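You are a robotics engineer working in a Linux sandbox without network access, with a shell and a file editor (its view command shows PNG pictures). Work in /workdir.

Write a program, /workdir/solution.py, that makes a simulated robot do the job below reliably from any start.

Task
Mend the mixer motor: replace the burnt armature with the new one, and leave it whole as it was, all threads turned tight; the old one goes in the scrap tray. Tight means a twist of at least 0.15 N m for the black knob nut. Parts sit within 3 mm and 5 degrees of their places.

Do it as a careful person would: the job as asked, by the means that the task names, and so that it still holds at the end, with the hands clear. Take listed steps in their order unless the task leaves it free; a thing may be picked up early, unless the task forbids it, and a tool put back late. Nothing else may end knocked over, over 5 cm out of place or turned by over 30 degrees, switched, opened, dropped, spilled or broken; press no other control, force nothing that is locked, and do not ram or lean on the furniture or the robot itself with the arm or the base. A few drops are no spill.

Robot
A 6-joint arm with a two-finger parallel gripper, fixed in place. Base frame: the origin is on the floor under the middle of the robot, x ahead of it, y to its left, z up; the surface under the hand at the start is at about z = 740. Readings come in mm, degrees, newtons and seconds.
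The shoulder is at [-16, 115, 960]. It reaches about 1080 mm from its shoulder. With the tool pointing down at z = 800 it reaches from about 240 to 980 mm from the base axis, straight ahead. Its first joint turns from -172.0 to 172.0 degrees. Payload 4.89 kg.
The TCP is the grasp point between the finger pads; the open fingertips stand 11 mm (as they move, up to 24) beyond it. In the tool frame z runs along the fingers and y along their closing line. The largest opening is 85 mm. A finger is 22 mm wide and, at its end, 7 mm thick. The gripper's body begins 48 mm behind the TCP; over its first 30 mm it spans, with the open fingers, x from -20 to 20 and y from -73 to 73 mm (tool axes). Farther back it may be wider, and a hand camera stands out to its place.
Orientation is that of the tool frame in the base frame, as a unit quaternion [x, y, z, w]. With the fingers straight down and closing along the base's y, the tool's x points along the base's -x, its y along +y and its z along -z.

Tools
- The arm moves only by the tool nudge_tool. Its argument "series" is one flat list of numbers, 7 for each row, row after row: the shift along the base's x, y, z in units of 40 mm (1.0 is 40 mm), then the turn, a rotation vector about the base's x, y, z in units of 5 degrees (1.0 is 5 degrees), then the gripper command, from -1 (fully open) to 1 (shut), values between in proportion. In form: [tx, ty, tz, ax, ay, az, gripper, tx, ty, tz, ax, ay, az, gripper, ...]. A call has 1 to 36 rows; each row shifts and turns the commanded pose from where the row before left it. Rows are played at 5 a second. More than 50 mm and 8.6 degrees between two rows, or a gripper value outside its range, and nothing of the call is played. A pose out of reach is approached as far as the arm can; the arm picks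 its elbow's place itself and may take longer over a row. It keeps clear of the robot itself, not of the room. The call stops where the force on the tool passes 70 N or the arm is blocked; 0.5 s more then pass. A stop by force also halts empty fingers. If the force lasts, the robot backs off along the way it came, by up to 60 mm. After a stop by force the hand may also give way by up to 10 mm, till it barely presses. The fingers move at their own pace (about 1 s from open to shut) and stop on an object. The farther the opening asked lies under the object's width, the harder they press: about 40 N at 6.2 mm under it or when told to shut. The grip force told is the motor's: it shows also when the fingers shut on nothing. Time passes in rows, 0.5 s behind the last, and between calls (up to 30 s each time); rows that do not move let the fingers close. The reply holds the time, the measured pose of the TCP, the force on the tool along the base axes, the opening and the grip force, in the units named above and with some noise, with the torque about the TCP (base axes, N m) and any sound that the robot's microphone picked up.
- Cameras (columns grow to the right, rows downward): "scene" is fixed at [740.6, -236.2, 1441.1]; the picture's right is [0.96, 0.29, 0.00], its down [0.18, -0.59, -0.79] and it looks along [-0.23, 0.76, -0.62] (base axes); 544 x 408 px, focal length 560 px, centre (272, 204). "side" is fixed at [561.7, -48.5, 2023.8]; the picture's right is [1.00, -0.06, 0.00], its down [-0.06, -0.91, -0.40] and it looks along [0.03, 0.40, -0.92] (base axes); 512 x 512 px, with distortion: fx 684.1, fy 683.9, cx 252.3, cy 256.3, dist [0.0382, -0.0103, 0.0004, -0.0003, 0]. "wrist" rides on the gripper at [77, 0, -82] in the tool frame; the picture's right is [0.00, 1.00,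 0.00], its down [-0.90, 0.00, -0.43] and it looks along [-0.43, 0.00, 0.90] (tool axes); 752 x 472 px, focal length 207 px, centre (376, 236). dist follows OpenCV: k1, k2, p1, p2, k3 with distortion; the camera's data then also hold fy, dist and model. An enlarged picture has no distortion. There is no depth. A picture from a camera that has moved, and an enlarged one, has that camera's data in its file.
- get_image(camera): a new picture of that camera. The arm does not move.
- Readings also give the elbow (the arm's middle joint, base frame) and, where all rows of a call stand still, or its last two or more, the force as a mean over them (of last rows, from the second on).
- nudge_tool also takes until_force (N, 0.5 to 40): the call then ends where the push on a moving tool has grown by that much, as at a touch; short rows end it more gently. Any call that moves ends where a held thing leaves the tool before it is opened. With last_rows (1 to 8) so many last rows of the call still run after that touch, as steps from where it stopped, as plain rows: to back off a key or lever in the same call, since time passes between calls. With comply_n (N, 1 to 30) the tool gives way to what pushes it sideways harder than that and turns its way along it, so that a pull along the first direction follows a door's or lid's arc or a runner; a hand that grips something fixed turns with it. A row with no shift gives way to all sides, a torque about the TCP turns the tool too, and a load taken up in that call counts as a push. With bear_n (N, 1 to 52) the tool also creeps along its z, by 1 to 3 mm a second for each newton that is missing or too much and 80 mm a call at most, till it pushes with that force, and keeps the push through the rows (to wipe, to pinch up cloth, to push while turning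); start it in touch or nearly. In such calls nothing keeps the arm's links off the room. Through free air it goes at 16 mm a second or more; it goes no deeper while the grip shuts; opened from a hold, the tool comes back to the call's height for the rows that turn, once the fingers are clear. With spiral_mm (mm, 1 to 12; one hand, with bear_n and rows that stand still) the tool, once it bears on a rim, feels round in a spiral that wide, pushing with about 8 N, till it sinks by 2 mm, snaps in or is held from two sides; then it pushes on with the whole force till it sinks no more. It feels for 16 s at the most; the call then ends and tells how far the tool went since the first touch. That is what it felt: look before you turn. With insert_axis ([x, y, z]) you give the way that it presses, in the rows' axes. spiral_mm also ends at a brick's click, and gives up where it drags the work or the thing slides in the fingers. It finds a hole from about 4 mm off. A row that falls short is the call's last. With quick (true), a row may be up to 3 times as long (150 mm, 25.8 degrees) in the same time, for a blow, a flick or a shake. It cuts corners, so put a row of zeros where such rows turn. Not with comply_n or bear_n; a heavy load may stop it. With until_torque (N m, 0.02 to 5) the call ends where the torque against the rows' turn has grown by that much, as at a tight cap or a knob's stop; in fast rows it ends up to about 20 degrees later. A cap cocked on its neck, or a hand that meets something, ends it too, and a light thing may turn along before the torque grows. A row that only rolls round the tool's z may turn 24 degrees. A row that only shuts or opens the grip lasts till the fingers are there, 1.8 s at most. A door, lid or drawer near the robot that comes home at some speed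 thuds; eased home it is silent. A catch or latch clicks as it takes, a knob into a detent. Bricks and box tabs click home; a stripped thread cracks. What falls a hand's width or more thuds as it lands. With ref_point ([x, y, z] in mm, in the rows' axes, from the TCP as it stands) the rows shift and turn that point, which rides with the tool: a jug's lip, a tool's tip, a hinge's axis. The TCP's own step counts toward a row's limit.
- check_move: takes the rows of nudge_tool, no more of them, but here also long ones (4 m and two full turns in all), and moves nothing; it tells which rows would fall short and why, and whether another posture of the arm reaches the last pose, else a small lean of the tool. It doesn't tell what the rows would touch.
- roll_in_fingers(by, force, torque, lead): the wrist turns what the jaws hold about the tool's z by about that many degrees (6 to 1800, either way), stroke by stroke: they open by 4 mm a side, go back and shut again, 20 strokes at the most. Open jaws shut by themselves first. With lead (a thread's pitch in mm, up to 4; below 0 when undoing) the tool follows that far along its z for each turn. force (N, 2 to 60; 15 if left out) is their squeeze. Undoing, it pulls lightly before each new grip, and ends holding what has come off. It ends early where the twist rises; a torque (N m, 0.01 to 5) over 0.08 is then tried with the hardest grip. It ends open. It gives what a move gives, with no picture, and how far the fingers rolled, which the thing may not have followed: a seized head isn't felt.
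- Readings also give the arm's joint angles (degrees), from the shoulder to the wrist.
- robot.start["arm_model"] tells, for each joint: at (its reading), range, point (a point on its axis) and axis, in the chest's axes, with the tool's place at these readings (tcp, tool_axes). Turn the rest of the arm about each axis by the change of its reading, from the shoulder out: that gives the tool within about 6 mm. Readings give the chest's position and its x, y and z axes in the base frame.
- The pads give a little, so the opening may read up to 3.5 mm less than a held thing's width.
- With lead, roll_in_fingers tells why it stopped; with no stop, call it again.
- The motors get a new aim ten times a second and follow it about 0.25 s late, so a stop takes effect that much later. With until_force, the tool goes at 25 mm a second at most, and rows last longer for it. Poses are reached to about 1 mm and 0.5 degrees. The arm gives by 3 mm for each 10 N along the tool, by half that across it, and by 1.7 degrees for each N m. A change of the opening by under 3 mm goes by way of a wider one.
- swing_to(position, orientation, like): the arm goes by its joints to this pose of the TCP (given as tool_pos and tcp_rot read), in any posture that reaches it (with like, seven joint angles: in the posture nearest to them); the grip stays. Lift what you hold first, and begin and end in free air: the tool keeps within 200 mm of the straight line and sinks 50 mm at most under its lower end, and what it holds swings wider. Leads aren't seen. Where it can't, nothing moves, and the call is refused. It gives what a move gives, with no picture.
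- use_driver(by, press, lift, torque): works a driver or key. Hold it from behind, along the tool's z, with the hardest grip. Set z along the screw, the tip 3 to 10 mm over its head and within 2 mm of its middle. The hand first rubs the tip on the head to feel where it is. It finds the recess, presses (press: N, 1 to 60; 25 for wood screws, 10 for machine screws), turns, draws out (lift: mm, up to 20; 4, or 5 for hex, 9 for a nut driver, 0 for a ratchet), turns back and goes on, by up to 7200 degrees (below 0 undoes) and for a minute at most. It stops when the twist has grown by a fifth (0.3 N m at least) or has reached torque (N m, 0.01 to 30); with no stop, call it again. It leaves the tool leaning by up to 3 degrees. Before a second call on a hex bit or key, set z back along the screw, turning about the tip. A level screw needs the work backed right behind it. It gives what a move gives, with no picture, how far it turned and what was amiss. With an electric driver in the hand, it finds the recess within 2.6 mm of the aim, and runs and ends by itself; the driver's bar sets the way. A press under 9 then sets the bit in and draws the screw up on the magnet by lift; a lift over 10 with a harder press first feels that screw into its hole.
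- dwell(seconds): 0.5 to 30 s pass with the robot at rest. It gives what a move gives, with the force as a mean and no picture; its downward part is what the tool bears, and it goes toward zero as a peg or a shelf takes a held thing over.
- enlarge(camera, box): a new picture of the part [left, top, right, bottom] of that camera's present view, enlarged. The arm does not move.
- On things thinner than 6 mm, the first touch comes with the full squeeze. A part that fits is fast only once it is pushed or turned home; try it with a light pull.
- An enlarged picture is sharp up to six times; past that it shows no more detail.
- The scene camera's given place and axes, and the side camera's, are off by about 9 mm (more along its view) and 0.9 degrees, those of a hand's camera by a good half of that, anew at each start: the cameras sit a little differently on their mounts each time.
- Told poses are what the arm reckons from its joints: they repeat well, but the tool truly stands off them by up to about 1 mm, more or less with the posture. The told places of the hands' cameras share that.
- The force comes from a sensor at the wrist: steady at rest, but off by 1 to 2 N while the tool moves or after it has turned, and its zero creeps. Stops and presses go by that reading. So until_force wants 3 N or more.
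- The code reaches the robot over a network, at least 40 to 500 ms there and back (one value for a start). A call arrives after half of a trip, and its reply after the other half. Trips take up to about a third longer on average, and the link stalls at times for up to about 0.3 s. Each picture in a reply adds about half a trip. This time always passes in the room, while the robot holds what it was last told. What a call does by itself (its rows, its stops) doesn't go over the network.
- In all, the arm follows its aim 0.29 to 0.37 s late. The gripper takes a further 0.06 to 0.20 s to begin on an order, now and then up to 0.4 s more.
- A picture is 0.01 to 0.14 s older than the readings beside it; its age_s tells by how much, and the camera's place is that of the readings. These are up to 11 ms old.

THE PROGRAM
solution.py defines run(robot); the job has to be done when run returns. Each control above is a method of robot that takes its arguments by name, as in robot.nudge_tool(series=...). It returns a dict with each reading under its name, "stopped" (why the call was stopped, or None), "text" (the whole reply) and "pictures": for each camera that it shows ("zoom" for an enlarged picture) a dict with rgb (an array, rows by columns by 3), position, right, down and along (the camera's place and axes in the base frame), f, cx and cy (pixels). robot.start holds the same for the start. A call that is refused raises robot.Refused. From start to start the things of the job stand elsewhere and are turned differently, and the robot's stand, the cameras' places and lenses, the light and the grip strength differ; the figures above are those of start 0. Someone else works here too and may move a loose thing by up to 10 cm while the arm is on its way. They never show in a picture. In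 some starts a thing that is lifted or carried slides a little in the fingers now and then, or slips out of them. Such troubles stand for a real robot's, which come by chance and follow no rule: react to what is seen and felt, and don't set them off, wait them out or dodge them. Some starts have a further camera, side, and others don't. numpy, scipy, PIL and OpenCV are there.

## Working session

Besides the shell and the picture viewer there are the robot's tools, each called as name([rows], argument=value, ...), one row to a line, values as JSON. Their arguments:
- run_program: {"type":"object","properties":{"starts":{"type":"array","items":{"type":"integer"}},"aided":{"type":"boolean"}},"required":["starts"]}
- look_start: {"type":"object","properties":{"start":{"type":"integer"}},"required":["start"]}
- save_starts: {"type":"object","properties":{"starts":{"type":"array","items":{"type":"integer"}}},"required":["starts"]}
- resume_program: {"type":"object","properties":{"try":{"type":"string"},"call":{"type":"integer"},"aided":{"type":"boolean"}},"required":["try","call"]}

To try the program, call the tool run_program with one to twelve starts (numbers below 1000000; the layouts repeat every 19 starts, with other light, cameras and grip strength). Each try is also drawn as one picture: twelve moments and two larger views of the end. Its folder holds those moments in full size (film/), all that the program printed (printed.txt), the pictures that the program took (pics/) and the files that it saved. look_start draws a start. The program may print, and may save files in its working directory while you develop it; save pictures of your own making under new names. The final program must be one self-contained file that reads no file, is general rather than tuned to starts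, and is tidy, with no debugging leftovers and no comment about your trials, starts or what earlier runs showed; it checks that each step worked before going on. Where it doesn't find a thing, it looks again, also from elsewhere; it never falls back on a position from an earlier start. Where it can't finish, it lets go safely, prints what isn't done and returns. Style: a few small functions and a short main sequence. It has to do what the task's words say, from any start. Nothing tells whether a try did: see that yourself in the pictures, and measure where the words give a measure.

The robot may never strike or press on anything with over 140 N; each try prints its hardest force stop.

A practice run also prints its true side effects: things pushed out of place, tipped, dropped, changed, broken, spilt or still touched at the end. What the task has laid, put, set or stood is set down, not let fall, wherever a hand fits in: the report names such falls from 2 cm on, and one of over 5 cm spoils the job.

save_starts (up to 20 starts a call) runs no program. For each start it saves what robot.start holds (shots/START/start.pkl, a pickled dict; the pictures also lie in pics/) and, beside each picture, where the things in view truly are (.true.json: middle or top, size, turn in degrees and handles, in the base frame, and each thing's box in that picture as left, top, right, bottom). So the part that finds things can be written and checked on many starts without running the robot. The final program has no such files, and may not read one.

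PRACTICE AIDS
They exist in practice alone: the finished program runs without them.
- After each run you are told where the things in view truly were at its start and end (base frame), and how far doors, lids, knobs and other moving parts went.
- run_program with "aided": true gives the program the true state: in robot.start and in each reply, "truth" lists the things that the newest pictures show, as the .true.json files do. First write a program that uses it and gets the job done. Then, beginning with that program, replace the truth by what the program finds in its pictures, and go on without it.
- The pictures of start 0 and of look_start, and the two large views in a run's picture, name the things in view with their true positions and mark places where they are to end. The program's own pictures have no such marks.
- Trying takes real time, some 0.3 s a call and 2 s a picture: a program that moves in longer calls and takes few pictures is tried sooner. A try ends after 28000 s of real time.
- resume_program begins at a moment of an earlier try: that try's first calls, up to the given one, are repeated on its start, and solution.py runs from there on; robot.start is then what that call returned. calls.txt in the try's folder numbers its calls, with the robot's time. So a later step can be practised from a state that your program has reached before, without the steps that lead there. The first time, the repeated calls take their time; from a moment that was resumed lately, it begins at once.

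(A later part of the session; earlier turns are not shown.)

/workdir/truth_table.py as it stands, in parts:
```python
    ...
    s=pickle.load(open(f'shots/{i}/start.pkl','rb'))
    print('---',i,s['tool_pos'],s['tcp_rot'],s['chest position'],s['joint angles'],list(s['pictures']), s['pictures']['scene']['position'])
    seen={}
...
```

View /tmp/m_scene0.png

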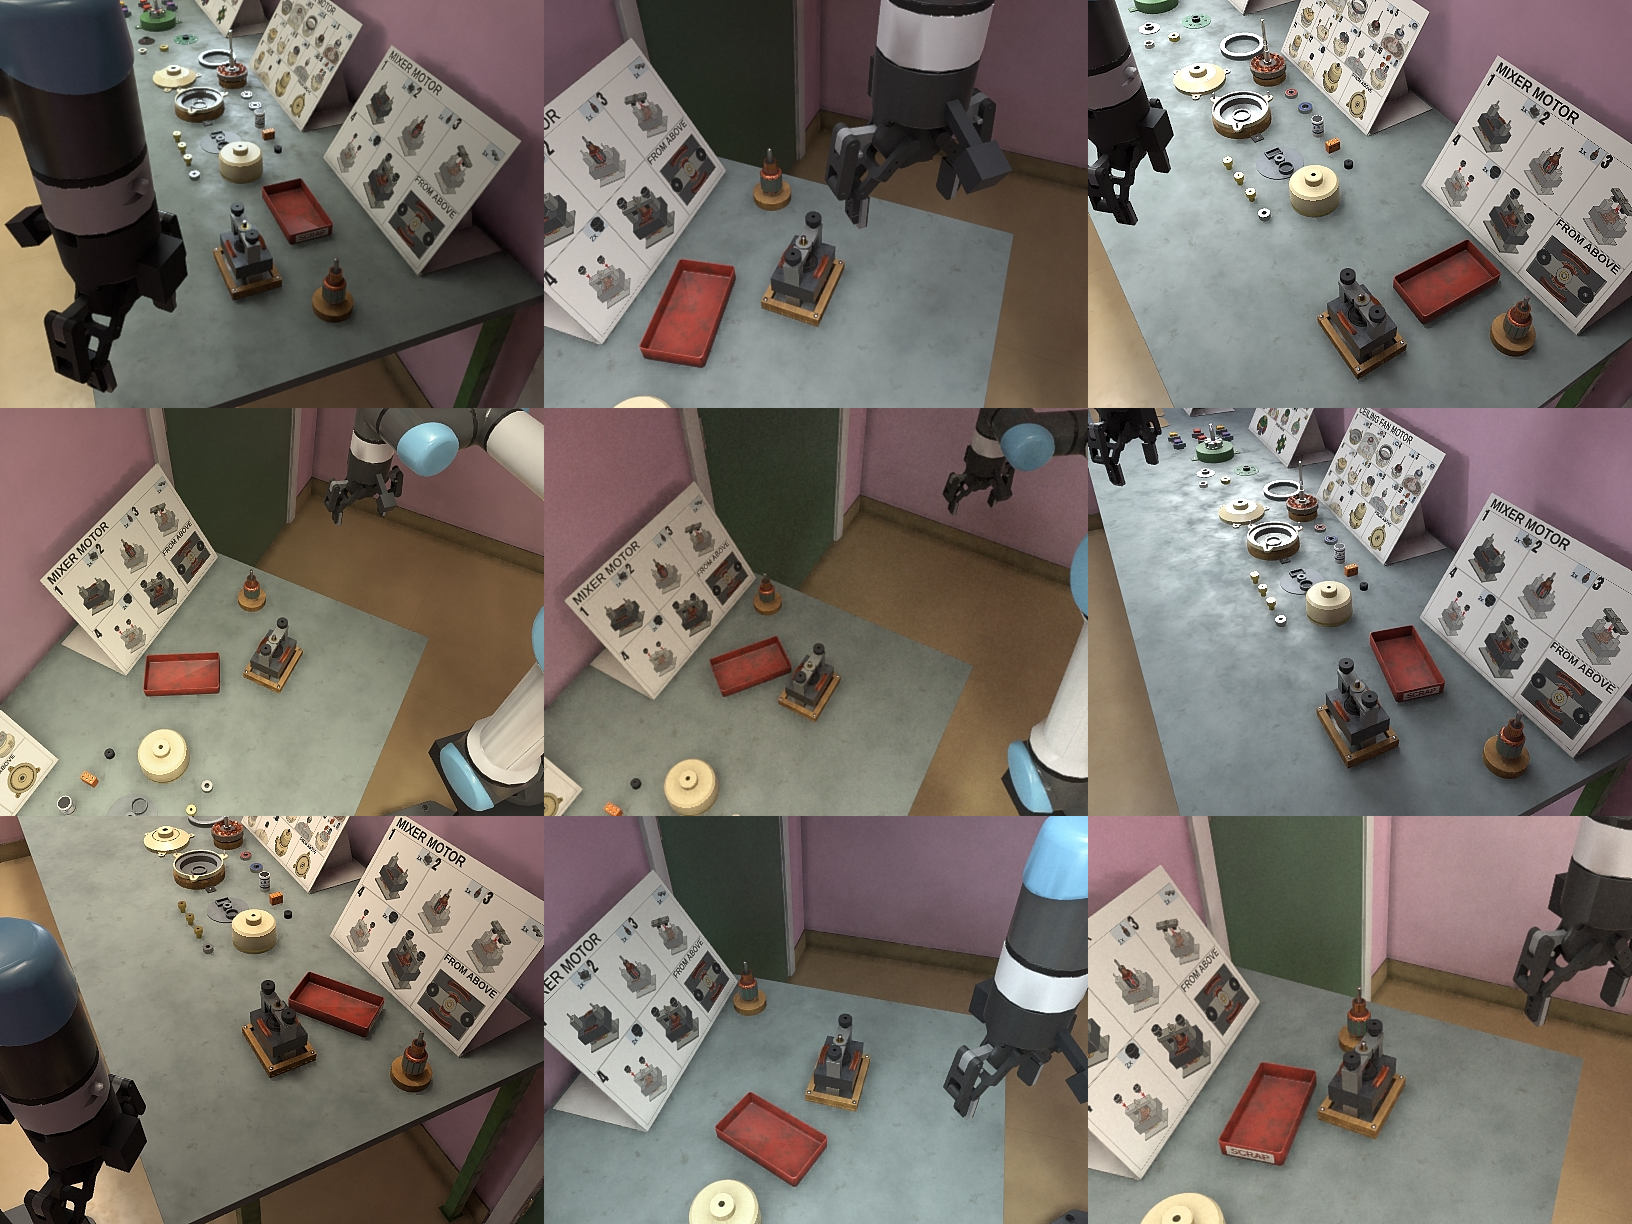

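View /tmp/m_scene1.png

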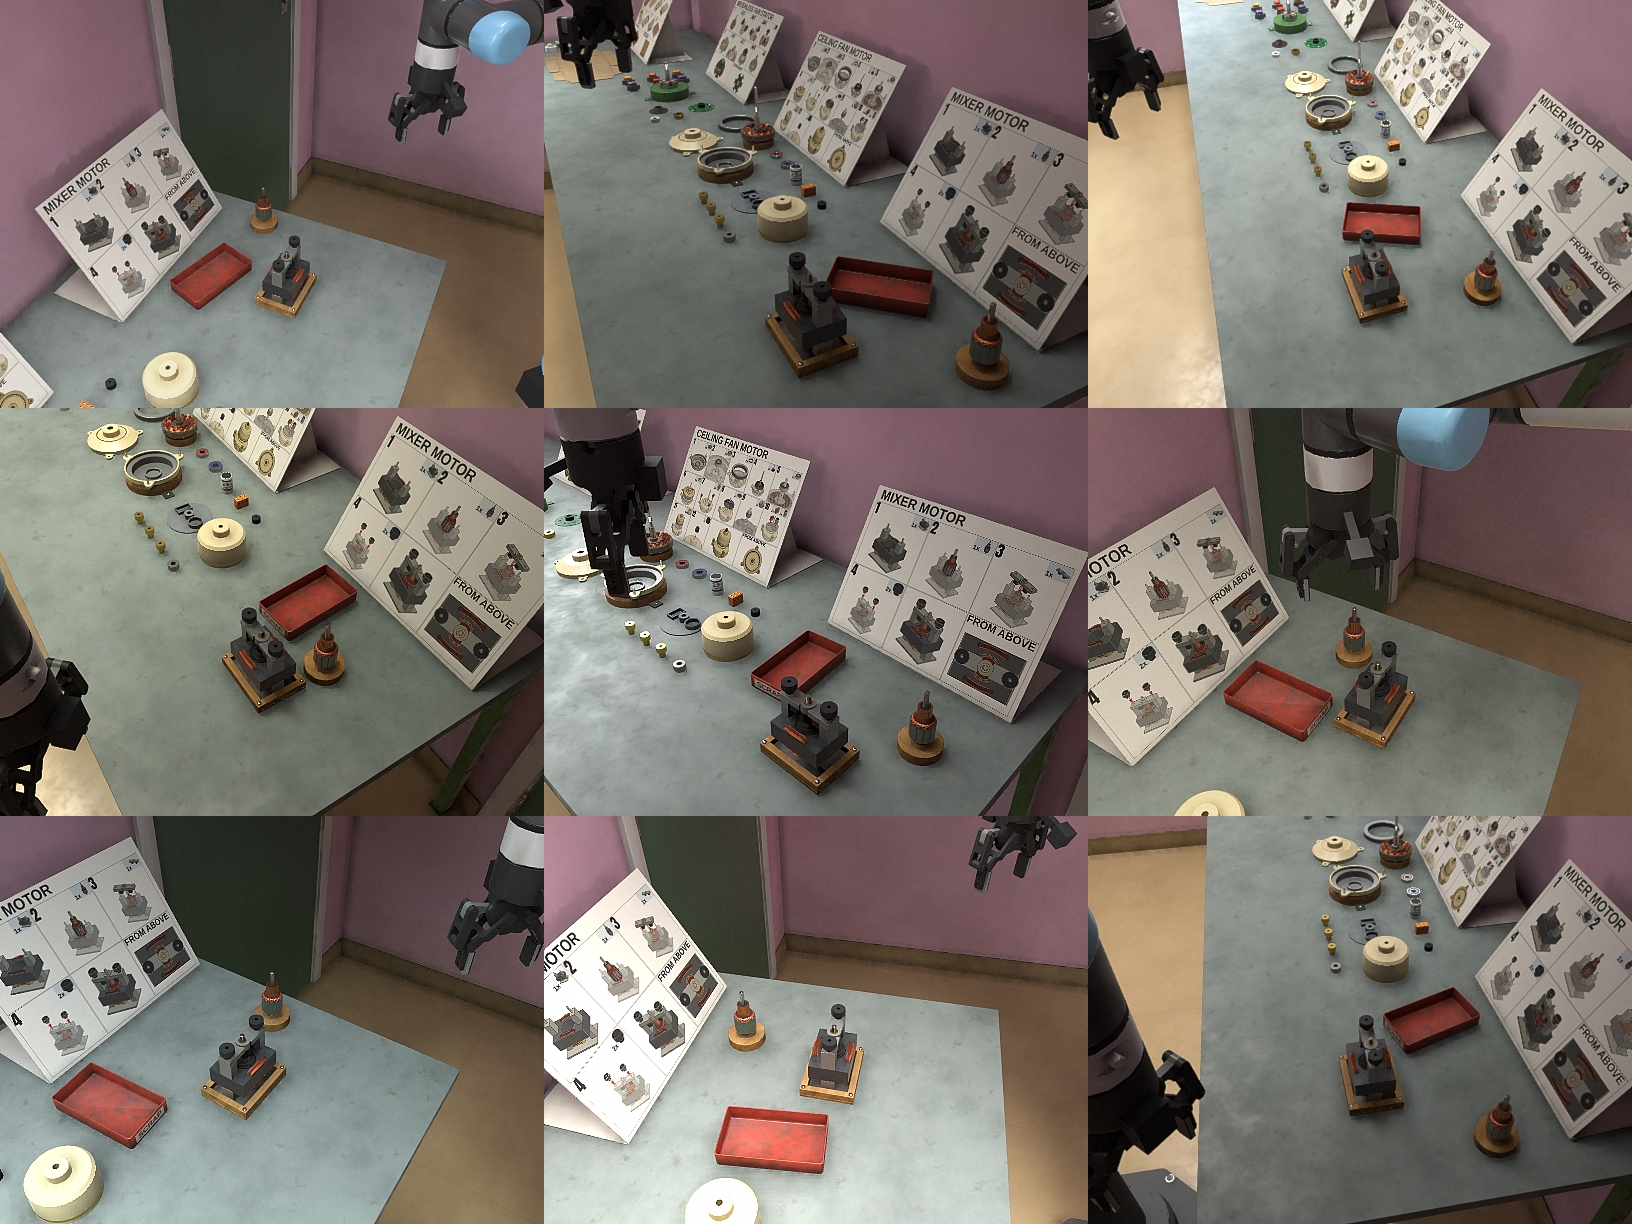

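```bash
cd /workdir; mkdir -p dev; cat > dev/base.py <<'E'
import numpy as np, pickle
from scipy.spatial.transform import Rotation as Rot

def down(yaw, tilt=0.0):
    """fingers down; the camera side (tool x) points along yaw+180"""
    return Rot.from_euler('z', yaw, degrees=True) * Rot.from_euler('y', 180 - tilt, degrees=True)

class Arm:
    def __init__(s, robot):
        s.robot = robot; s.r = robot.start; s.grip = -1.0
        s.n = 0
    @property
    def pos(s): return np.array(s.r['tool_pos'], float)
    @property
    def rot(s): return Rot.from_quat(s.r['tcp_rot'])
    def call(s, name, **k):
        s.r = getattr(s.robot, name)(**k)
        print(name, {a: b for a, b in k.items() if a != 'series'}, '->', s.r['text'].split('\nelbow')[0].replace('\n', ' | '), s.r['text'].split('chest axes')[-1].split('\n',1)[1:] )
        return s.r
    def move(s, pos=None, rot=None, gap=None, step=40., turn=8., still=0, **k):
        if gap is not None: s.grip = float(np.clip(1 - gap / 42.5, -1, 1))
        d = np.zeros(3) if pos is None else np.asarray(pos, float) - s.pos
        w = np.zeros(3) if rot is None else (rot * s.rot.inv()).as_rotvec(degrees=True)
        n = max(1, int(np.ceil(max(np.linalg.norm(d) / step, np.linalg.norm(w) / turn))))
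        rows = [[*(d / n / 40), *(w / n / 5), s.grip]] * n + [[0] * 6 + [s.grip]] * still
        for i in range(0, len(rows), 36):
            s.call('nudge_tool', series=[float(v) for r in rows[i:i + 36] for v in r], **k)
            if s.r['stopped']: break
        return s.r
    def save(s, r, tag):
        s.n += 1
        pickle.dump(r, open(f'{tag}_{s.n:03d}.pkl', 'wb'))
    def zoom(s, cam, point, half, base=None):
        p = base
        d = np.asarray(point) - p['position']
        u = p['cx'] + p['f'] * d @ p['right'] / (d @ p['along']); v = p['cy'] + p['f'] * d @ p['down'] / (d @ p['along'])
        h = half * p['f'] / (d @ p['along'])
        H, W = p['rgb'].shape[:2]
        box = [int(max(0, u - h)), int(max(0, v - h)), int(min(W, u + h)), int(min(H, v + h))]
        r = s.robot.enlarge(camera=cam, box=box)
        z = r['pictures']['zoom']
        print('zoom', box, {a: (b if a != 'rgb' else b.shape) for a, b in z.items()}, r['text'])
        return r
    def wcam(s):
        R = s.rot
        return dict(position=s.pos + R.apply([77, 0, -82]), right=R.apply([0, 1, 0]), down=R.apply([-.9025, 0, -.4308]), along=R.apply([-.4308, 0, .9025]), f=207.3, cx=376, cy=236, rgb=np.zeros((472, 752, 3)))

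def truth(r, name):
    return [np.array(t.get('centre', t.get('top')), float) for t in r['truth'] if t['name'] == name]
E
cat dev/base.py > solution.py; cat >> solution.py <<'E'
def run(robot):
    a = Arm(robot)
    print(robot.start['truth'])
    m = truth(robot.start, 'bearing bridge')[0]; n = truth(robot.start, 'new armature')[0]
    robot.enlarge(camera='scene', box=[340, 30, 544, 270])
    robot.enlarge(camera='side', box=[225, 15, 465, 265])
    a.zoom('scene', m - [0, 0, 35], 90, robot.start['pictures']['scene'])
    a.zoom('scene', n, 75, robot.start['pictures']['scene'])
    a.move([m[0], m[1], 1000], down(45))
    r = robot.get_image(camera='wrist'); print(r['text'])
    a.move([m[0], m[1], 910], down(45))
    r = robot.get_image(camera='wrist')
    a.zoom('wrist', m, 65, a.wcam())
    a.move([m[0]-70, m[1]-70, 900], down(45, 30))
    a.zoom('wrist', m - [0,0,25], 80, a.wcam())
    a.move([m[0]-70, m[1]-70, 1000], down(45, 30))
    a.move([m[0]+20, m[1]+170, 1060], down(45, 30))
    r = robot.get_image(camera='wrist')
    robot.enlarge(camera='wrist', box=[200, 100, 552, 380])
    a.move([n[0], n[1], 1000], down(0))
    a.move([n[0], n[1], 910], down(0))
    a.zoom('wrist', n, 65, a.wcam())
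    a.move([n[0], n[1]-100, 890], down(90, 40))
    a.zoom('wrist', n, 75, a.wcam())
E
```

```text
(no output)
```

run_program(starts=[0], aided=true)

```text
start 0: the program ran to its end; ended at 17 s after 20 calls; force stops 0; side effects: none; picture: runs/002_start0/film.png
truly, at the start (base frame, mm): new armature middle [781.0, 332.0, 803.0], turned -63.0 degrees; bearing bridge middle [574.0, 348.0, 837.0], turned -45.0 degrees; black knob nut middle [546.0, 376.0, 858.0], turned -45.0 degrees; black knob nut middle [602.0, 320.0, 858.0], turned -45.0 degrees; burnt armature middle [574.0, 348.0, 807.0], turned -45.0 degrees; mixer scrap top [617.0, 518.0, 744.0], turned 121.0 degrees; mixer motor frame middle [574.0, 348.0, 802.0], turned -45.0 degrees; lock nut middle [334.0, 567.0, 747.0], turned -45.0 degrees; canopy middle [419.0, 638.0, 774.0], turned -45.0 degrees; thumb nut middle [293.0, 608.0, 752.0], turned -45.0 degrees; scrap tray middle [617.0, 518.0, 755.0], turned 121.0 degrees
truly, at the end (base frame, mm): new armature middle [781.0, 332.0, 803.0], turned -63.0 degrees; bearing bridge middle [574.0, 348.0, 837.0], turned -45.0 degrees; black knob nut middle [546.0, 376.0, 858.0], turned -45.0 degrees; black knob nut middle [602.0, 320.0, 858.0], turned -45.0 degrees; burnt armature middle [574.0, 348.0, 807.0], turned -45.0 degrees; mixer scrap top [617.0, 518.0, 744.0], turned 121.0 degrees; armature stand middle [781.0, 332.0, 749.0], turned -63.0 degrees; mixer motor frame middle [574.0, 348.0, 802.0], turned -45.0 degrees; scrap tray middle [617.0, 518.0, 755.0], turned 121.0 degrees
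: [-0.368, 0.892, 0.102, 0.241] | ft_force: [0.4, 0.0, 2.4] | wrist_torque: [-0.08, 0.26, 0.03] | finger_gap: 85.2 | grasp_force: 0.0 | joint angles: [8.8, 7.9, 0.0, 135.4, 168.4, 72.5, -32.1] []
zoom [306, 180, 445, 319] {'position': array([428.5, 202.1, 932.1]), 'right': array([-0.7054,  0.7088,  0.0049]), 'down': array([0.4014, 0.3939, 0.8269]), 'along': array([ 0.5841,  0.5853, -0.5624]), 'f': 703.8, 'cx': 377.7, 'cy': 190.2, 'age_s': 0.084, 'rgb': (472, 752, 3)} 3.40 times; it has an f, cx and cy of its own
nudge_tool {} -> clock: 7.5 | tool_pos: [503.9, 278.4, 1000.1] | tcp_rot: [-0.369, 0.893, 0.098, 0.239] | ft_force: [-0.3, 0.0, 1.4] | wrist_torque: [-0.01, 0.1, 0.0] | finger_gap: 85.2 | grasp_force: 0.0 | joint angles: [9.1, -4.5, 0.0, 127.9, 148.5, 73.1, -32.0] []
nudge_tool {} -> clock: 9.6 | tool_pos: [594.4, 517.6, 1059.9] | tcp_rot: [-0.37, 0.893, 0.097, 0.237] | ft_force: [-0.2, -0.1, 2.1] | wrist_torque: [-0.02, 0.15, 0.02] | finger_gap: 85.2 | grasp_force: 0.1 | joint angles: [31.6, 21.2, 0.0, 88.8, 139.1, 83.6, -11.7] []
nudge_tool {} -> clock: 12.1 | tool_pos: [781.6, 332.5, 999.8] | tcp_rot: [-0.001, 1.0, 0.004, -0.001] | ft_force: [0.4, 0.5, -0.6] | wrist_torque: [-0.07, 0.04, 0.0] | finger_gap: 85.2 | grasp_force: 0.1 | joint angles: [14.9, 43.3, 0.0, 50.7, 94.1, 89.6, 14.8] []
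nudge_tool {} -> clock: 13.4 | tool_pos: [780.7, 331.9, 910.5] | tcp_rot: [-0.002, 1.0, -0.002, 0.002] | ft_force: [0.0, 0.0, -0.5] | wrist_torque: [0.0, 0.0, 0.01] | finger_gap: 85.2 | grasp_force: 0.0 | joint angles: [15.1, 45.7, 0.0, 59.9, 105.6, 90.2, 14.9] []
zoom [310, 157, 442, 289] {'position': array([703.8, 332.1, 991.6]), 'right': array([-0.002 ,  1.    , -0.0021]), 'down': array([0.9012, 0.0028, 0.4333]), 'along': array([ 0.4333, -0.0011, -0.9012]), 'f': 741.1, 'cx': 376.0, 'cy': 282.5, 'age_s': 0.098, 'rgb': (472, 752, 3)} 3.58 times; it has an f, cx and cy of its own
nudge_tool {} -> clock: 16.9 | tool_pos: [781.2, 231.2, 889.2] | tcp_rot: [-0.662, 0.667, 0.241, 0.244] | ft_force: [0.7, 0.5, 3.4] | wrist_torque: [-0.31, 0.18, 0.09] | finger_gap: 85.2 | grasp_force: 0.0 | joint angles: [-4.7, 40.5, 0.0, 80.7, 117.7, 50.1, -95.5] []
zoom [310, 167, 443, 299] {'position': array([780.8, 120. , 902. ]), 'right': array([-1.    ,  0.0088, -0.001 ]), 'down': array([0.0027, 0.4132, 0.9107]), 'along': array([ 0.0085,  0.9106, -0.4132]), 'f': 741.1, 'cx': 374.2, 'cy': 246.7, 'age_s': 0.077, 'rgb': (472, 752, 3)} 3.58 times; it has an f, cx and cy of its own
```

```bash
cd /workdir; ls -R runs/002_start0; cat runs/002_start0/calls.txt | cut -c1-200; head -c 5000 runs/002_start0/printed.txt; cat > dev/mont.py <<'E'
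import sys
from PIL import Image
out, cols, *fs = sys.argv[1:]
cols=int(cols)
ims=[Image.open(f).convert('RGB') for f in fs]
w=max(i.width for i in ims); h=max(i.height for i in ims)
m=Image.new('RGB',(w*cols,h*((len(ims)+cols-1)//cols)))
for n,i in enumerate(ims): m.paste(i,(n%cols*w,n//cols*h))
m.save(out)
E
cd runs/002_start0/pics; f=($(ls *.png)); python3 /workdir/dev/mont.py /tmp/a.png 2 $(ls *zoom*.png | head -4);  python3 /workdir/dev/mont.py /tmp/b.png 2 $(ls *zoom*.png | tail -5)
```

```text
runs/002_start0:
calls.txt
film
film.png
pics
printed.txt
solution.py

runs/002_start0/film:
00_0s.png
01_0s.png
02_6s.png
03_6s.png
04_6s.png
05_6s.png
06_12s.png
07_12s.png
08_12s.png
09_12s.png
10_17s.png
11_17s.png

runs/002_start0/pics:
000_scene.json
000_scene.png
000_side.json
000_side.png
000_wrist.json
000_wrist.png
001_zoom.json
001_zoom.png
002_zoom.json
002_zoom.png
003_zoom.json
003_zoom.png
004_zoom.json
004_zoom.png
006_wrist.json
006_wrist.png
008_wrist.json
008_wrist.png
009_zoom.json
009_zoom.png
012_zoom.json
012_zoom.png
015_wrist.json
015_wrist.png
016_zoom.json
016_zoom.png
020_zoom.json
020_zoom.png
022_zoom.json
022_zoom.png
1 0.1 s enlarge
2 0.3 s enlarge
3 0.5 s enlarge
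4 0.6 s enlarge
5 2.6 s nudge_tool
6 2.7 s get_image
7 4.1 s nudge_tool
8 4.2 s get_image
9 4.4 s enlarge
10 6.0 s nudge_tool
11 6.1 s enlarge
12 7.5 s nudge_tool
13 9.6 s nudge_tool
14 9.7 s get_image
15 9.9 s enlarge
16 12.1 s nudge_tool
17 13.4 s nudge_tool
18 13.5 s enlarge
19 16.9 s nudge_tool
20 17.0 s enlarge
[{'name': 'new armature', 'centre': [781.0, 332.0, 803.0], 'size': [41.0, 39.0, 114.0], 'yaw': -63.0, 'tilt': 0, 'foot_top_z': [746.0, 860.0]}, {'name': 'bearing bridge', 'centre': [574.0, 348.0, 837.0], 'size': [101.0, 24.0, 27.0], 'yaw': -45.0, 'tilt': 0, 'foot_top_z': [824.0, 851.0]}, {'name': 'black knob nut', 'centre': [546.0, 376.0, 858.0], 'size': [25.0, 24.0, 20.0], 'yaw': -45.0, 'tilt': 0, 'foot_top_z': [848.0, 868.0]}, {'name': 'black knob nut', 'centre': [602.0, 320.0, 858.0], 'size': [25.0, 24.0, 20.0], 'yaw': -45.0, 'tilt': 0, 'foot_top_z': [848.0, 868.0]}, {'name': 'burnt armature', 'centre': [574.0, 348.0, 807.0], 'size': [41.0, 39.0, 114.0], 'yaw': -45.0, 'tilt': 0, 'foot_top_z': [750.0, 864.0]}, {'name': 'mixer scrap', 'top': [617.0, 518.0, 744.0], 'size': [89.0, 164.0], 'yaw': 121.0}, {'name': 'mixer motor frame', 'centre': [574.0, 348.0, 802.0], 'size': [101.0, 71.0, 112.0], 'yaw': -45.0, 'tilt': 0, 'foot_top_z': [746.0, 858.0]}, {'name': 'lock nut', 'centre': [334.0, 567.0, 747.0], 'size': [24.0, 23.0, 14.0], 'yaw': -45.0, 'tilt': 0, 'foot_top_z': [740.0, 754.0]}, {'name': 'canopy', 'centre': [419.0, 638.0, 774.0], 'size': [103.0, 101.0, 69.0], 'yaw': -45.0, 'tilt': 0, 'foot_top_z': [740.0, 809.0]}, {'name': 'thumb nut', 'centre': [293.0, 608.0, 752.0], 'size': [20.0, 19.0, 25.0], 'yaw': -45.0, 'tilt': 0, 'foot_top_z': [740.0, 765.0]}, {'name': 'scrap tray', 'centre': [617.0, 518.0, 755.0], 'size': [95.0, 170.0, 30.0], 'yaw': 121.0, 'tilt':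 0, 'foot_top_z': [740.0, 770.0]}]
zoom [219, 229, 335, 345] {'position': array([ 740.6, -236.2, 1441.1]), 'right': array([0.9577, 0.2879, 0.    ]), 'down': array([ 0.1771, -0.5892, -0.7884]), 'along': array([-0.227 ,  0.755 , -0.6152]), 'f': 1971.4, 'cx': 254.4, 'cy': -87.9, 'age_s': 0.101, 'rgb': (408, 544, 3)} 3.52 times; it has an f, cx and cy of its own
zoom [359, 273, 463, 376] {'position': array([ 740.6, -236.2, 1441.1]), 'right': array([0.9577, 0.2879, 0.    ]), 'down': array([ 0.1771, -0.5892, -0.7884]), 'along': array([-0.227 ,  0.755 , -0.6152]), 'f': 2220.2, 'cx': -278.6, 'cy': -273.3, 'age_s': 0.091, 'rgb': (408, 544, 3)} 3.96 times; it has an f, cx and cy of its own
nudge_tool {} -> clock: 2.6 | tool_pos: [574.7, 348.1, 999.5] | tcp_rot: [-0.382, 0.924, 0.002, 0.0] | ft_force: [1.0, -0.8, 1.2] | wrist_torque: [0.12, 0.17, 0.02] | finger_gap: 85.2 | grasp_force: 0.2 | joint angles: [21.5, 18.3, 0.0, 89.8, 108.1, 89.8, -23.4] []
taken
nudge_tool {} -> clock: 4.1 | tool_pos: [573.3, 348.2, 910.7] | tcp_rot: [-0.385, 0.923, -0.003, -0.001] | ft_force: [1.4, 0.0, 1.3] | wrist_torque: [0.02, 0.24, 0.01] | finger_gap: 85.2 | grasp_force: 0.0 | joint angles: [21.8, 23.2, 0.0, 97.1, 120.3, 90.4, -23.5] []
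zoom [298, 162, 453, 317] {'position': array([519.3, 294.2, 992.5]), 'right': array([-0.7101,  0.7041, -0.006 ]), 'down': array([0.634 , 0.6431, 0.4294]), 'along': array([ 0.3063,  0.3012, -0.9031]), 'f': 631.1, 'cx': 377.5, 'cy': 225.3, 'age_s': 0.078, 'rgb': (472, 752, 3)} 3.04 times; it has an f, cx and cy of its own
nudge_tool {} -> clock: 6.0 | tool_pos: [504.2, 277.8, 900.3] | tcp_rot: [-0.368, 0.892, 0.102, 0.241] | ft_force: [0.4, 0.0, 2.4] | wrist_torque: [-0.08, 0.26, 0.03] | finger_gap: 85.2 | grasp_force: 0.0 | joint angles: [8.8, 7.9, 0.0, 135.4, 168.4, 72.5, -32.1] []
zoom [306, 180, 445, 319] {'position': array([428.5, 202.1, 932.1]), 'right': array([-0.7054,  0.7088,  0.0049]), 'down': array([0.4014, 0.3939, 0.8269]), 'along': array([ 0.5841,  0.5853, -0.5624]), 'f': 703.8, 'cx': 377.7, 'cy': 190.2, 'age_s': 0.084, 'rgb': (472, 752, 3)} 3.40 times; it has an f, cx and cy of its own
nudge_tool {} -> clock: 7.5 | tool_pos: [503.9, 278.4, 1000.1] | tcp_rot: [-0.369, 0.893, 0.098, 0.239] | ft_force: [-0.3, 0.0, 1.4] | wrist_torque: [-0.01, 0.1, 0.0] | finger_gap: 85.2 | grasp_force: 0.0 | joint angles: [9.1, -4.5, 0.0, 127.9, 148.5, 73.1, -32.0] []
nudge_tool {} -> clock: 9.6 | tool_pos: [594.4, 517.6, 1059.9] | tcp_rot: [-0.37, 0.893, 0.097, 0.237] | ft_force: [-0.2, -0.1, 2.1] | wrist_torque: [-0.02, 0.15, 0.02] | finger_gap: 85.2 | grasp_force: 0.1 | joint angles: [31.6, 21.2, 0.0, 88.8, 139.1, 83.6, -11.7] []
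nudge_tool {} -> clock: 12.1 | tool_pos: [781.6, 332.5, 999.8] | tcp_rot: [-0.001, 1.0, 0.004, -0.001] | ft_force: [0.4, 0.5, -0.6] | wrist_torque: [-0.07, 0.04, 0.0] | finger_gap: 85.2 | grasp_force: 0.1 | joint angles: [14.9, 43.3, 0.0, 50.7, 94.1, 89.6, 14.8] []
nudge_tool {} -> clock: 13.4 | tool_pos: [780.7, 331.9, 910.5] | tcp_rot: [-0.002, 1.0, -0.002, 0.002] | ft_force: [0.0, 0.0, -0.5] | wrist_torque: [0.0, 0.0, 0.01] | finger_gap: 85.2 | grasp_force: 0.0 | joint angles: [15.1, 45.7, 0.0, 59.9, 105.6, 90.2, 14.9] []
zoom [310, 157, 442, 289] {'position': array([703.8, 332.1, 991.6]), 'right': array([-0.002 ,  1.    , -0.0021]), 'down': array([0.9012, 0.0028, 0.4333]), 'along': array([ 0.4333, -0.0011, -0.9012]), 'f': 741.1, 'cx': 376.0, 'cy': 282.5, 'age_s': 0.098, 'rgb': (472, 752, 3)} 3.58 times; it has an f, cx an
```

View /tmp/a.png

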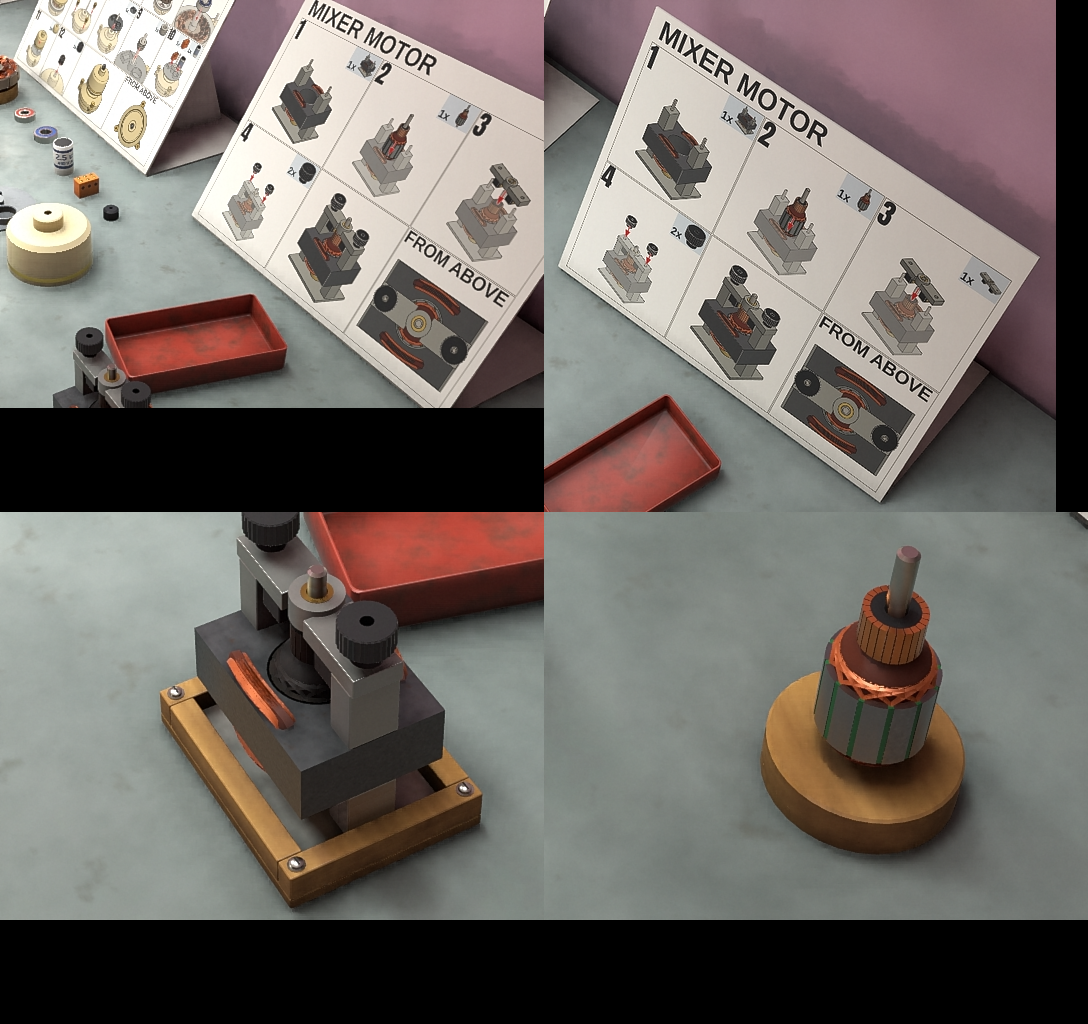

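View /tmp/b.png

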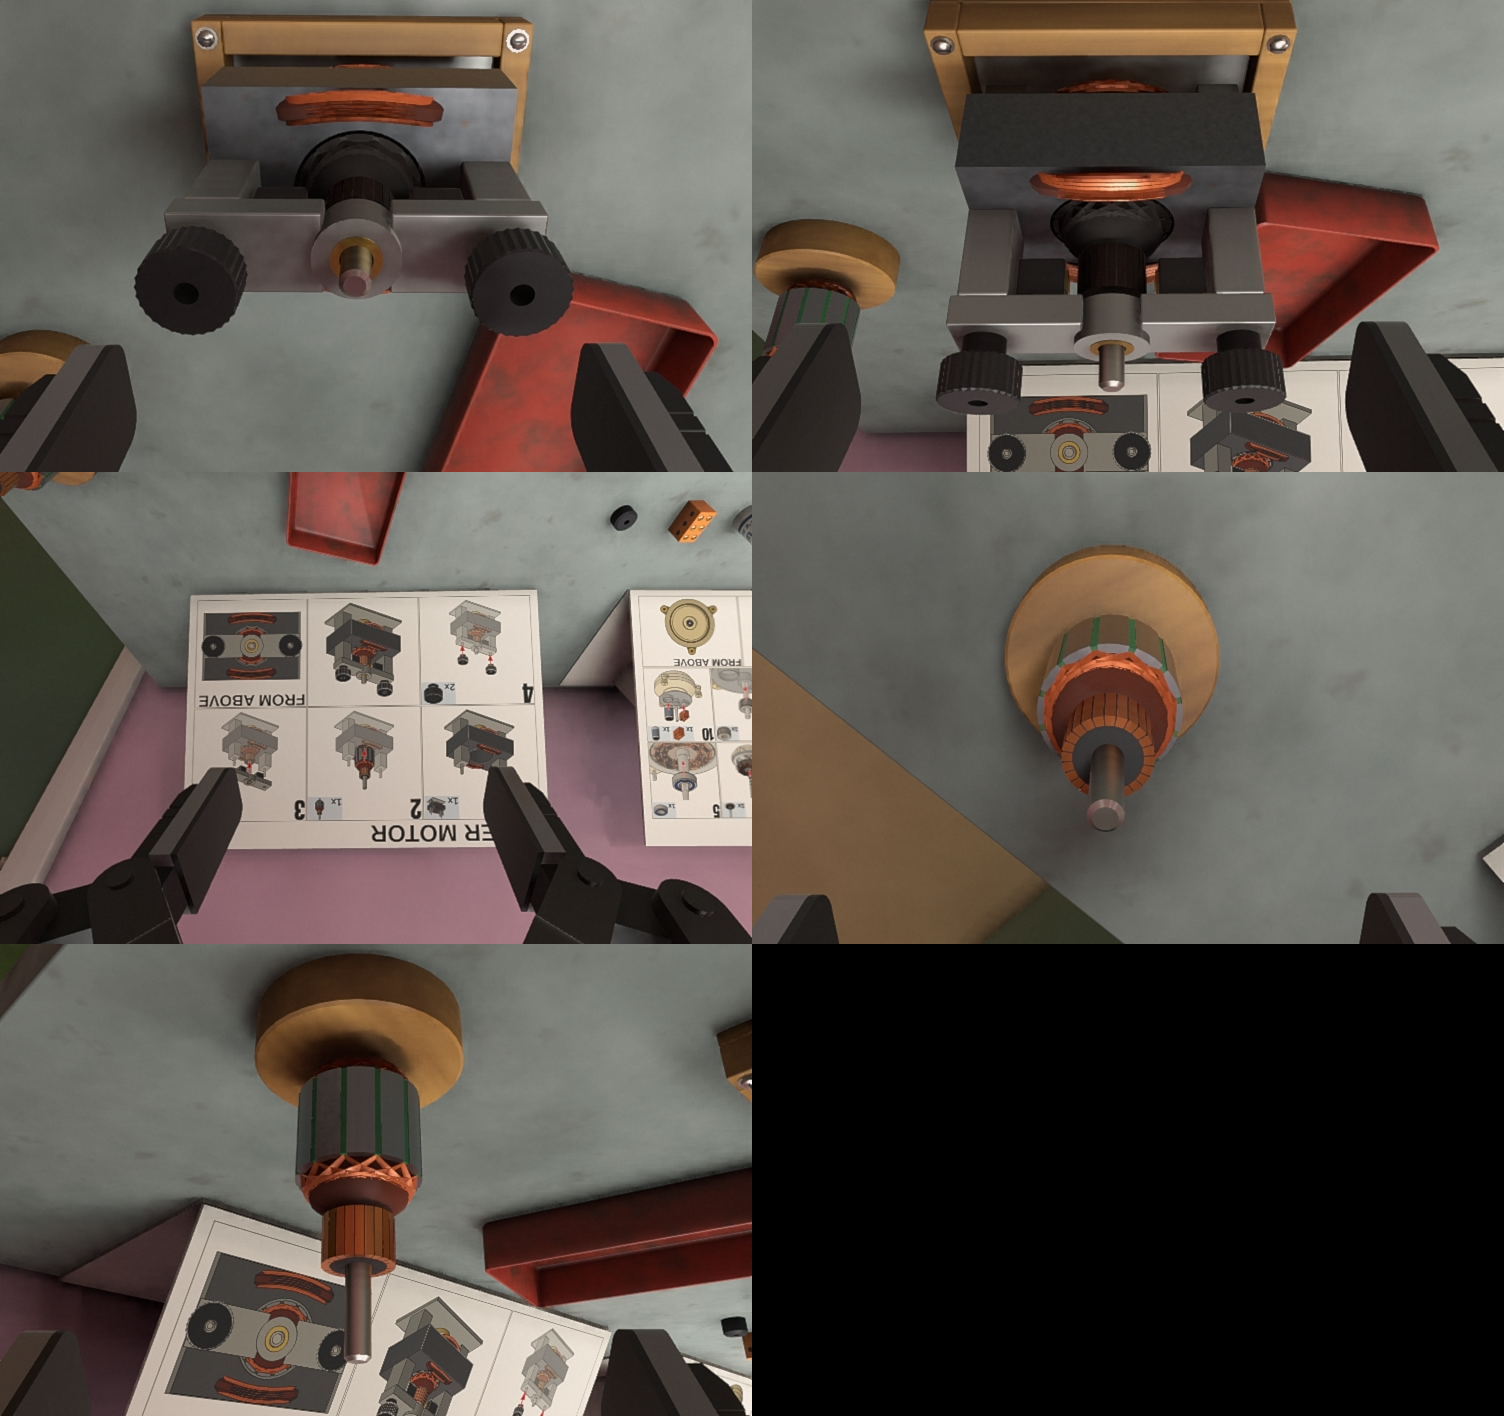

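```bash
cd /workdir; python3 -c "
import pickle,numpy as np
from scipy.spatial.transform import Rotation as R
for i in range(19):
    s=pickle.load(open(f'shots/{i}/start.pkl','rb'))
    p=s['pictures']['wrist'];r=R.from_quat(s['tcp_rot']).inv()
    print(i,r.apply(p['position']-s['tool_pos']).round(1),r.apply(p['along']).round(3),[(c,q['f'],q['rgb'].shape[:2],'dist' in q) for c,q in s['pictures'].items()])
"
cat > dev/base.py <<'E'
import numpy as np, pickle
from scipy.spatial.transform import Rotation as Rot
np.set_printoptions(precision=2, suppress=True, linewidth=200)

def down(yaw, tilt=0.0):
    """fingers down; the camera side (tool x) points along yaw+180"""
    return Rot.from_euler('z', yaw, degrees=True) * Rot.from_euler('y', 180 - tilt, degrees=True)

class Arm:
    def __init__(s, robot, grip=-1.0):
        s.robot = robot; s.r = robot.start; s.grip = grip
        s.n = 0
    @property
    def pos(s): return np.array(s.r['tool_pos'], float)
    @property
    def rot(s): return Rot.from_quat(s.r['tcp_rot'])
    def call(s, name, **k):
        s.r = r = getattr(s.robot, name)(**k)
        known = ('clock', 'tool_pos', 'tcp_rot', 'ft_force', 'wrist_torque', 'finger_gap', 'grasp_force', 'joint angles', 'elbow', 'chest')
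        extra = [l for l in r['text'].split('\n') if not l.startswith(known)]
        print(name[:5], {a: b for a, b in k.items() if a != 'series'}, r['clock'], r['tool_pos'], r['tcp_rot'], 'F', r['ft_force'], 'T', r['wrist_torque'], 'gap', r['finger_gap'], r['grasp_force'], 'j7', r['joint angles'][-1], r['stopped'], extra)
        return s.r
    def move(s, pos=None, rot=None, gap=None, step=40., turn=8., still=2, **k):
        if gap is not None: s.grip = float(np.clip(1 - gap / 42.5, -1, 1))
        d = np.zeros(3) if pos is None else np.asarray(pos, float) - s.pos
        w = np.zeros(3) if rot is None else (rot * s.rot.inv()).as_rotvec(degrees=True)
        n = max(1, int(np.ceil(max(np.linalg.norm(d) / step, np.linalg.norm(w) / turn))))
        rows = [[*(d / n / 40), *(w / n / 5), s.grip]] * n + [[0] * 6 + [s.grip]] * still
        for i in range(0, len(rows), 36):
            s.call('nudge_tool', series=[float(v) for r in rows[i:i + 36] for v in r], **k)
            if s.r['stopped']: break
        return s.r
    def zoom(s, cam, point, half, base=None):
        p = base or (s.wcam() if cam == 'wrist' else s.fixed[cam])
        d = np.asarray(point) - p['position']
        u = p['cx'] + p['f'] * d @ p['right'] / (d @ p['along']); v = p['cy'] + p['f'] * d @ p['down'] / (d @ p['along'])
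        h = half * p['f'] / (d @ p['along'])
        H, W = p['rgb'].shape[:2]
        box = [int(max(0, u - h)), int(max(0, v - h)), int(min(W, u + h)), int(min(H, v + h))]
        r = s.robot.enlarge(camera=cam, box=box)
        s.n += 1
        pickle.dump(dict(pic=r['pictures']['zoom'], state={k: v for k, v in s.r.items() if k != 'pictures'}, truth=r.get('truth')), open(f'z{s.n:03d}_{cam}.pkl', 'wb'))
        if 'truth' in r: print('  zoom', s.n, [(t['name'][:9], t['centre'], t['yaw'], t['tilt']) for t in r['truth'] if 'centre' in t])
        return r
    def wcam(s):
        R = s.rot
        return dict(position=s.pos + R.apply([77, 0, -82]), right=R.apply([0, 1, 0]), down=R.apply([-.9025, 0, -.4308]), along=R.apply([-.4308, 0, .9025]), f=207.3, cx=376, cy=236, rgb=np.zeros((472, 752, 3)))

def truth(r, name):
    return [np.array(t.get('centre', t.get('top')), float) for t in r['truth'] if t['name'] == name]
E
cat dev/base.py > solution.py; cat >> solution.py <<'E'
def run(robot):
    a = Arm(robot); a.fixed = robot.start['pictures']
    m = np.array([574.1, 347.9, 0]); u = np.array([1, -1, 0]) / 2**.5; Z = np.array([0, 0, 1.])
    # fingertip length
    p = m - [110, 110, 0]
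    for g in (85, 50, 24, 8):
        a.move(p + 900 * Z if g == 85 else None, down(45), gap=g)
        a.move(p + 772 * Z, down(45))
        a.move(p + 745 * Z, step=1.5, until_force=4)
        a.move(p + 772 * Z, down(45))
    a.move(p + 930 * Z, gap=85)
    for yaw in (-45, 0, 90, 135, 45):
        a.move(m + 900 * Z, down(yaw)); a.call('dwell', seconds=0.5)
        a.zoom('wrist', m + 840 * Z, 60)
    n = m + 40 * u
    a.move(n + 900 * Z, down(135), gap=40)
    a.move(n + 877 * Z, down(135))
    a.move(n + 877 * Z, down(135))
    a.zoom('wrist', n + 860 * Z, 30)
    a.move(gap=20)
    a.zoom('wrist', n + 860 * Z, 30); a.zoom('scene', n + 860 * Z, 50)
    for i in range(2):
        r = a.call('roll_in_fingers', by=-720, lead=-1, torque=0.6)
        print({k: v for k, v in r.items() if k not in ('text',)})
        a.zoom('wrist', n + 860 * Z, 30); a.zoom('scene', n + 860 * Z, 50)
E
```

```text
0 [ 76.9   0.4 -81.7] [-0.431 -0.     0.902] [('scene', 560.5, (408, 544), False), ('wrist', 207.3, (472, 752), False), ('side', 684.1, (512, 512), True)]
1 [ 76.9   0.3 -81.8] [-0.43   0.001  0.903] [('scene', 560.5, (408, 544), False), ('wrist', 207.3, (472, 752), False), ('side', 684.1, (512, 512), True)]
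2 [ 76.5   0.1 -81.5] [-0.43   0.     0.903] [('scene', 545.4, (408, 544), False), ('wrist', 207.3, (472, 752), False), ('side', 563.2, (512, 512), True)]
3 [ 77.   -0.2 -81.4] [-0.43  -0.     0.903] [('scene', 556.2, (408, 544), False), ('wrist', 207.3, (472, 752), False), ('side', 484.2, (512, 512), True)]
4 [ 77.    0.6 -81.6] [-0.431 -0.002  0.903] [('scene', 560.5, (408, 544), False), ('wrist', 207.3, (472, 752), False), ('side', 642.4, (512, 512), True)]
5 [ 76.7  -0.5 -81.6] [-0.429  0.     0.903] [('scene', 560.5, (408, 544), False), ('wrist', 207.3, (472, 752), False), ('side', 615.8, (512, 512), True)]
6 [ 77.5  -0.3 -81.5] [-0.43  -0.002  0.903] [('scene', 508.1, (408, 544), False), ('wrist', 207.3, (472, 752), False), ('side', 586.3, (512, 512), True)]
7 [ 77.1   0.3 -81.6] [-0.43   0.     0.903] [('scene', 552.9, (408, 544), False), ('wrist', 207.3, (472, 752), False), ('side', 677.6, (512, 512), True)]
8 [ 77.   -0.8 -81.5] [-0.429 -0.001  0.903] [('scene', 509.5, (408, 544), False), ('wrist', 207.3, (472, 752), False), ('side', 549.7, (512, 512), True)]
9 [ 77.1   0.  -81.3] [-0.429 -0.     0.903] [('scene', 560.5, (408, 544), False), ('wrist', 207.3, (472, 752), False), ('side', 579.9, (512, 512), True)]
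10 [ 76.8  -0.3 -81.7] [-0.431 -0.     0.902] [('scene', 560.5, (408, 544), False), ('wrist', 207.3, (472, 752), False), ('side', 527.3, (512, 512), True)]
11 [ 76.8   0.6 -81.5] [-0.43   0.001  0.903] [('scene', 558.7, (408, 544), False), ('wrist', 207.3, (472, 752), False), ('side', 428.5, (512, 512), True)]
12 [ 76.7   0.3 -81.7] [-0.432 -0.001  0.902] [('scene', 476.4, (408, 544), False), ('wrist', 207.3, (472, 752), False), ('side', 684.1, (512, 512), True)]
13 [ 76.8  -0.2 -81.5] [-0.431  0.001  0.902] [('scene', 560.5, (408, 544), False), ('wrist', 207.3, (472, 752), False), ('side', 639.1, (512, 512), True)]
14 [ 76.7  -0.4 -81.5] [-0.43   0.001  0.903] [('scene', 560.5, (408, 544), False), ('wrist', 207.3, (472, 752), False), ('side', 545.3, (512, 512), True)]
15 [ 76.7   0.4 -81.5] [-0.43   0.002  0.903] [('scene', 533.2, (408, 544), False), ('wrist', 207.3, (472, 752), False), ('side', 659.9, (512, 512), True)]
16 [ 77.2   0.2 -81.5] [-0.431  0.     0.902] [('scene', 537.9, (408, 544), False), ('wrist', 207.3, (472, 752), False), ('side', 606.7, (512, 512), True)]
17 [ 77.3  -0.1 -81.8] [-0.429  0.     0.903] [('scene', 513.5, (408, 544), False), ('wrist', 207.3, (472, 752), False), ('side', 684.1, (512, 512), True)]
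18 [ 76.9  -0.5 -81.5] [-0.429  0.     0.903] [('scene', 560.5, (408, 544), False), ('wrist', 207.3, (472, 752), False), ('side', 581.0, (512, 512), True)]
```

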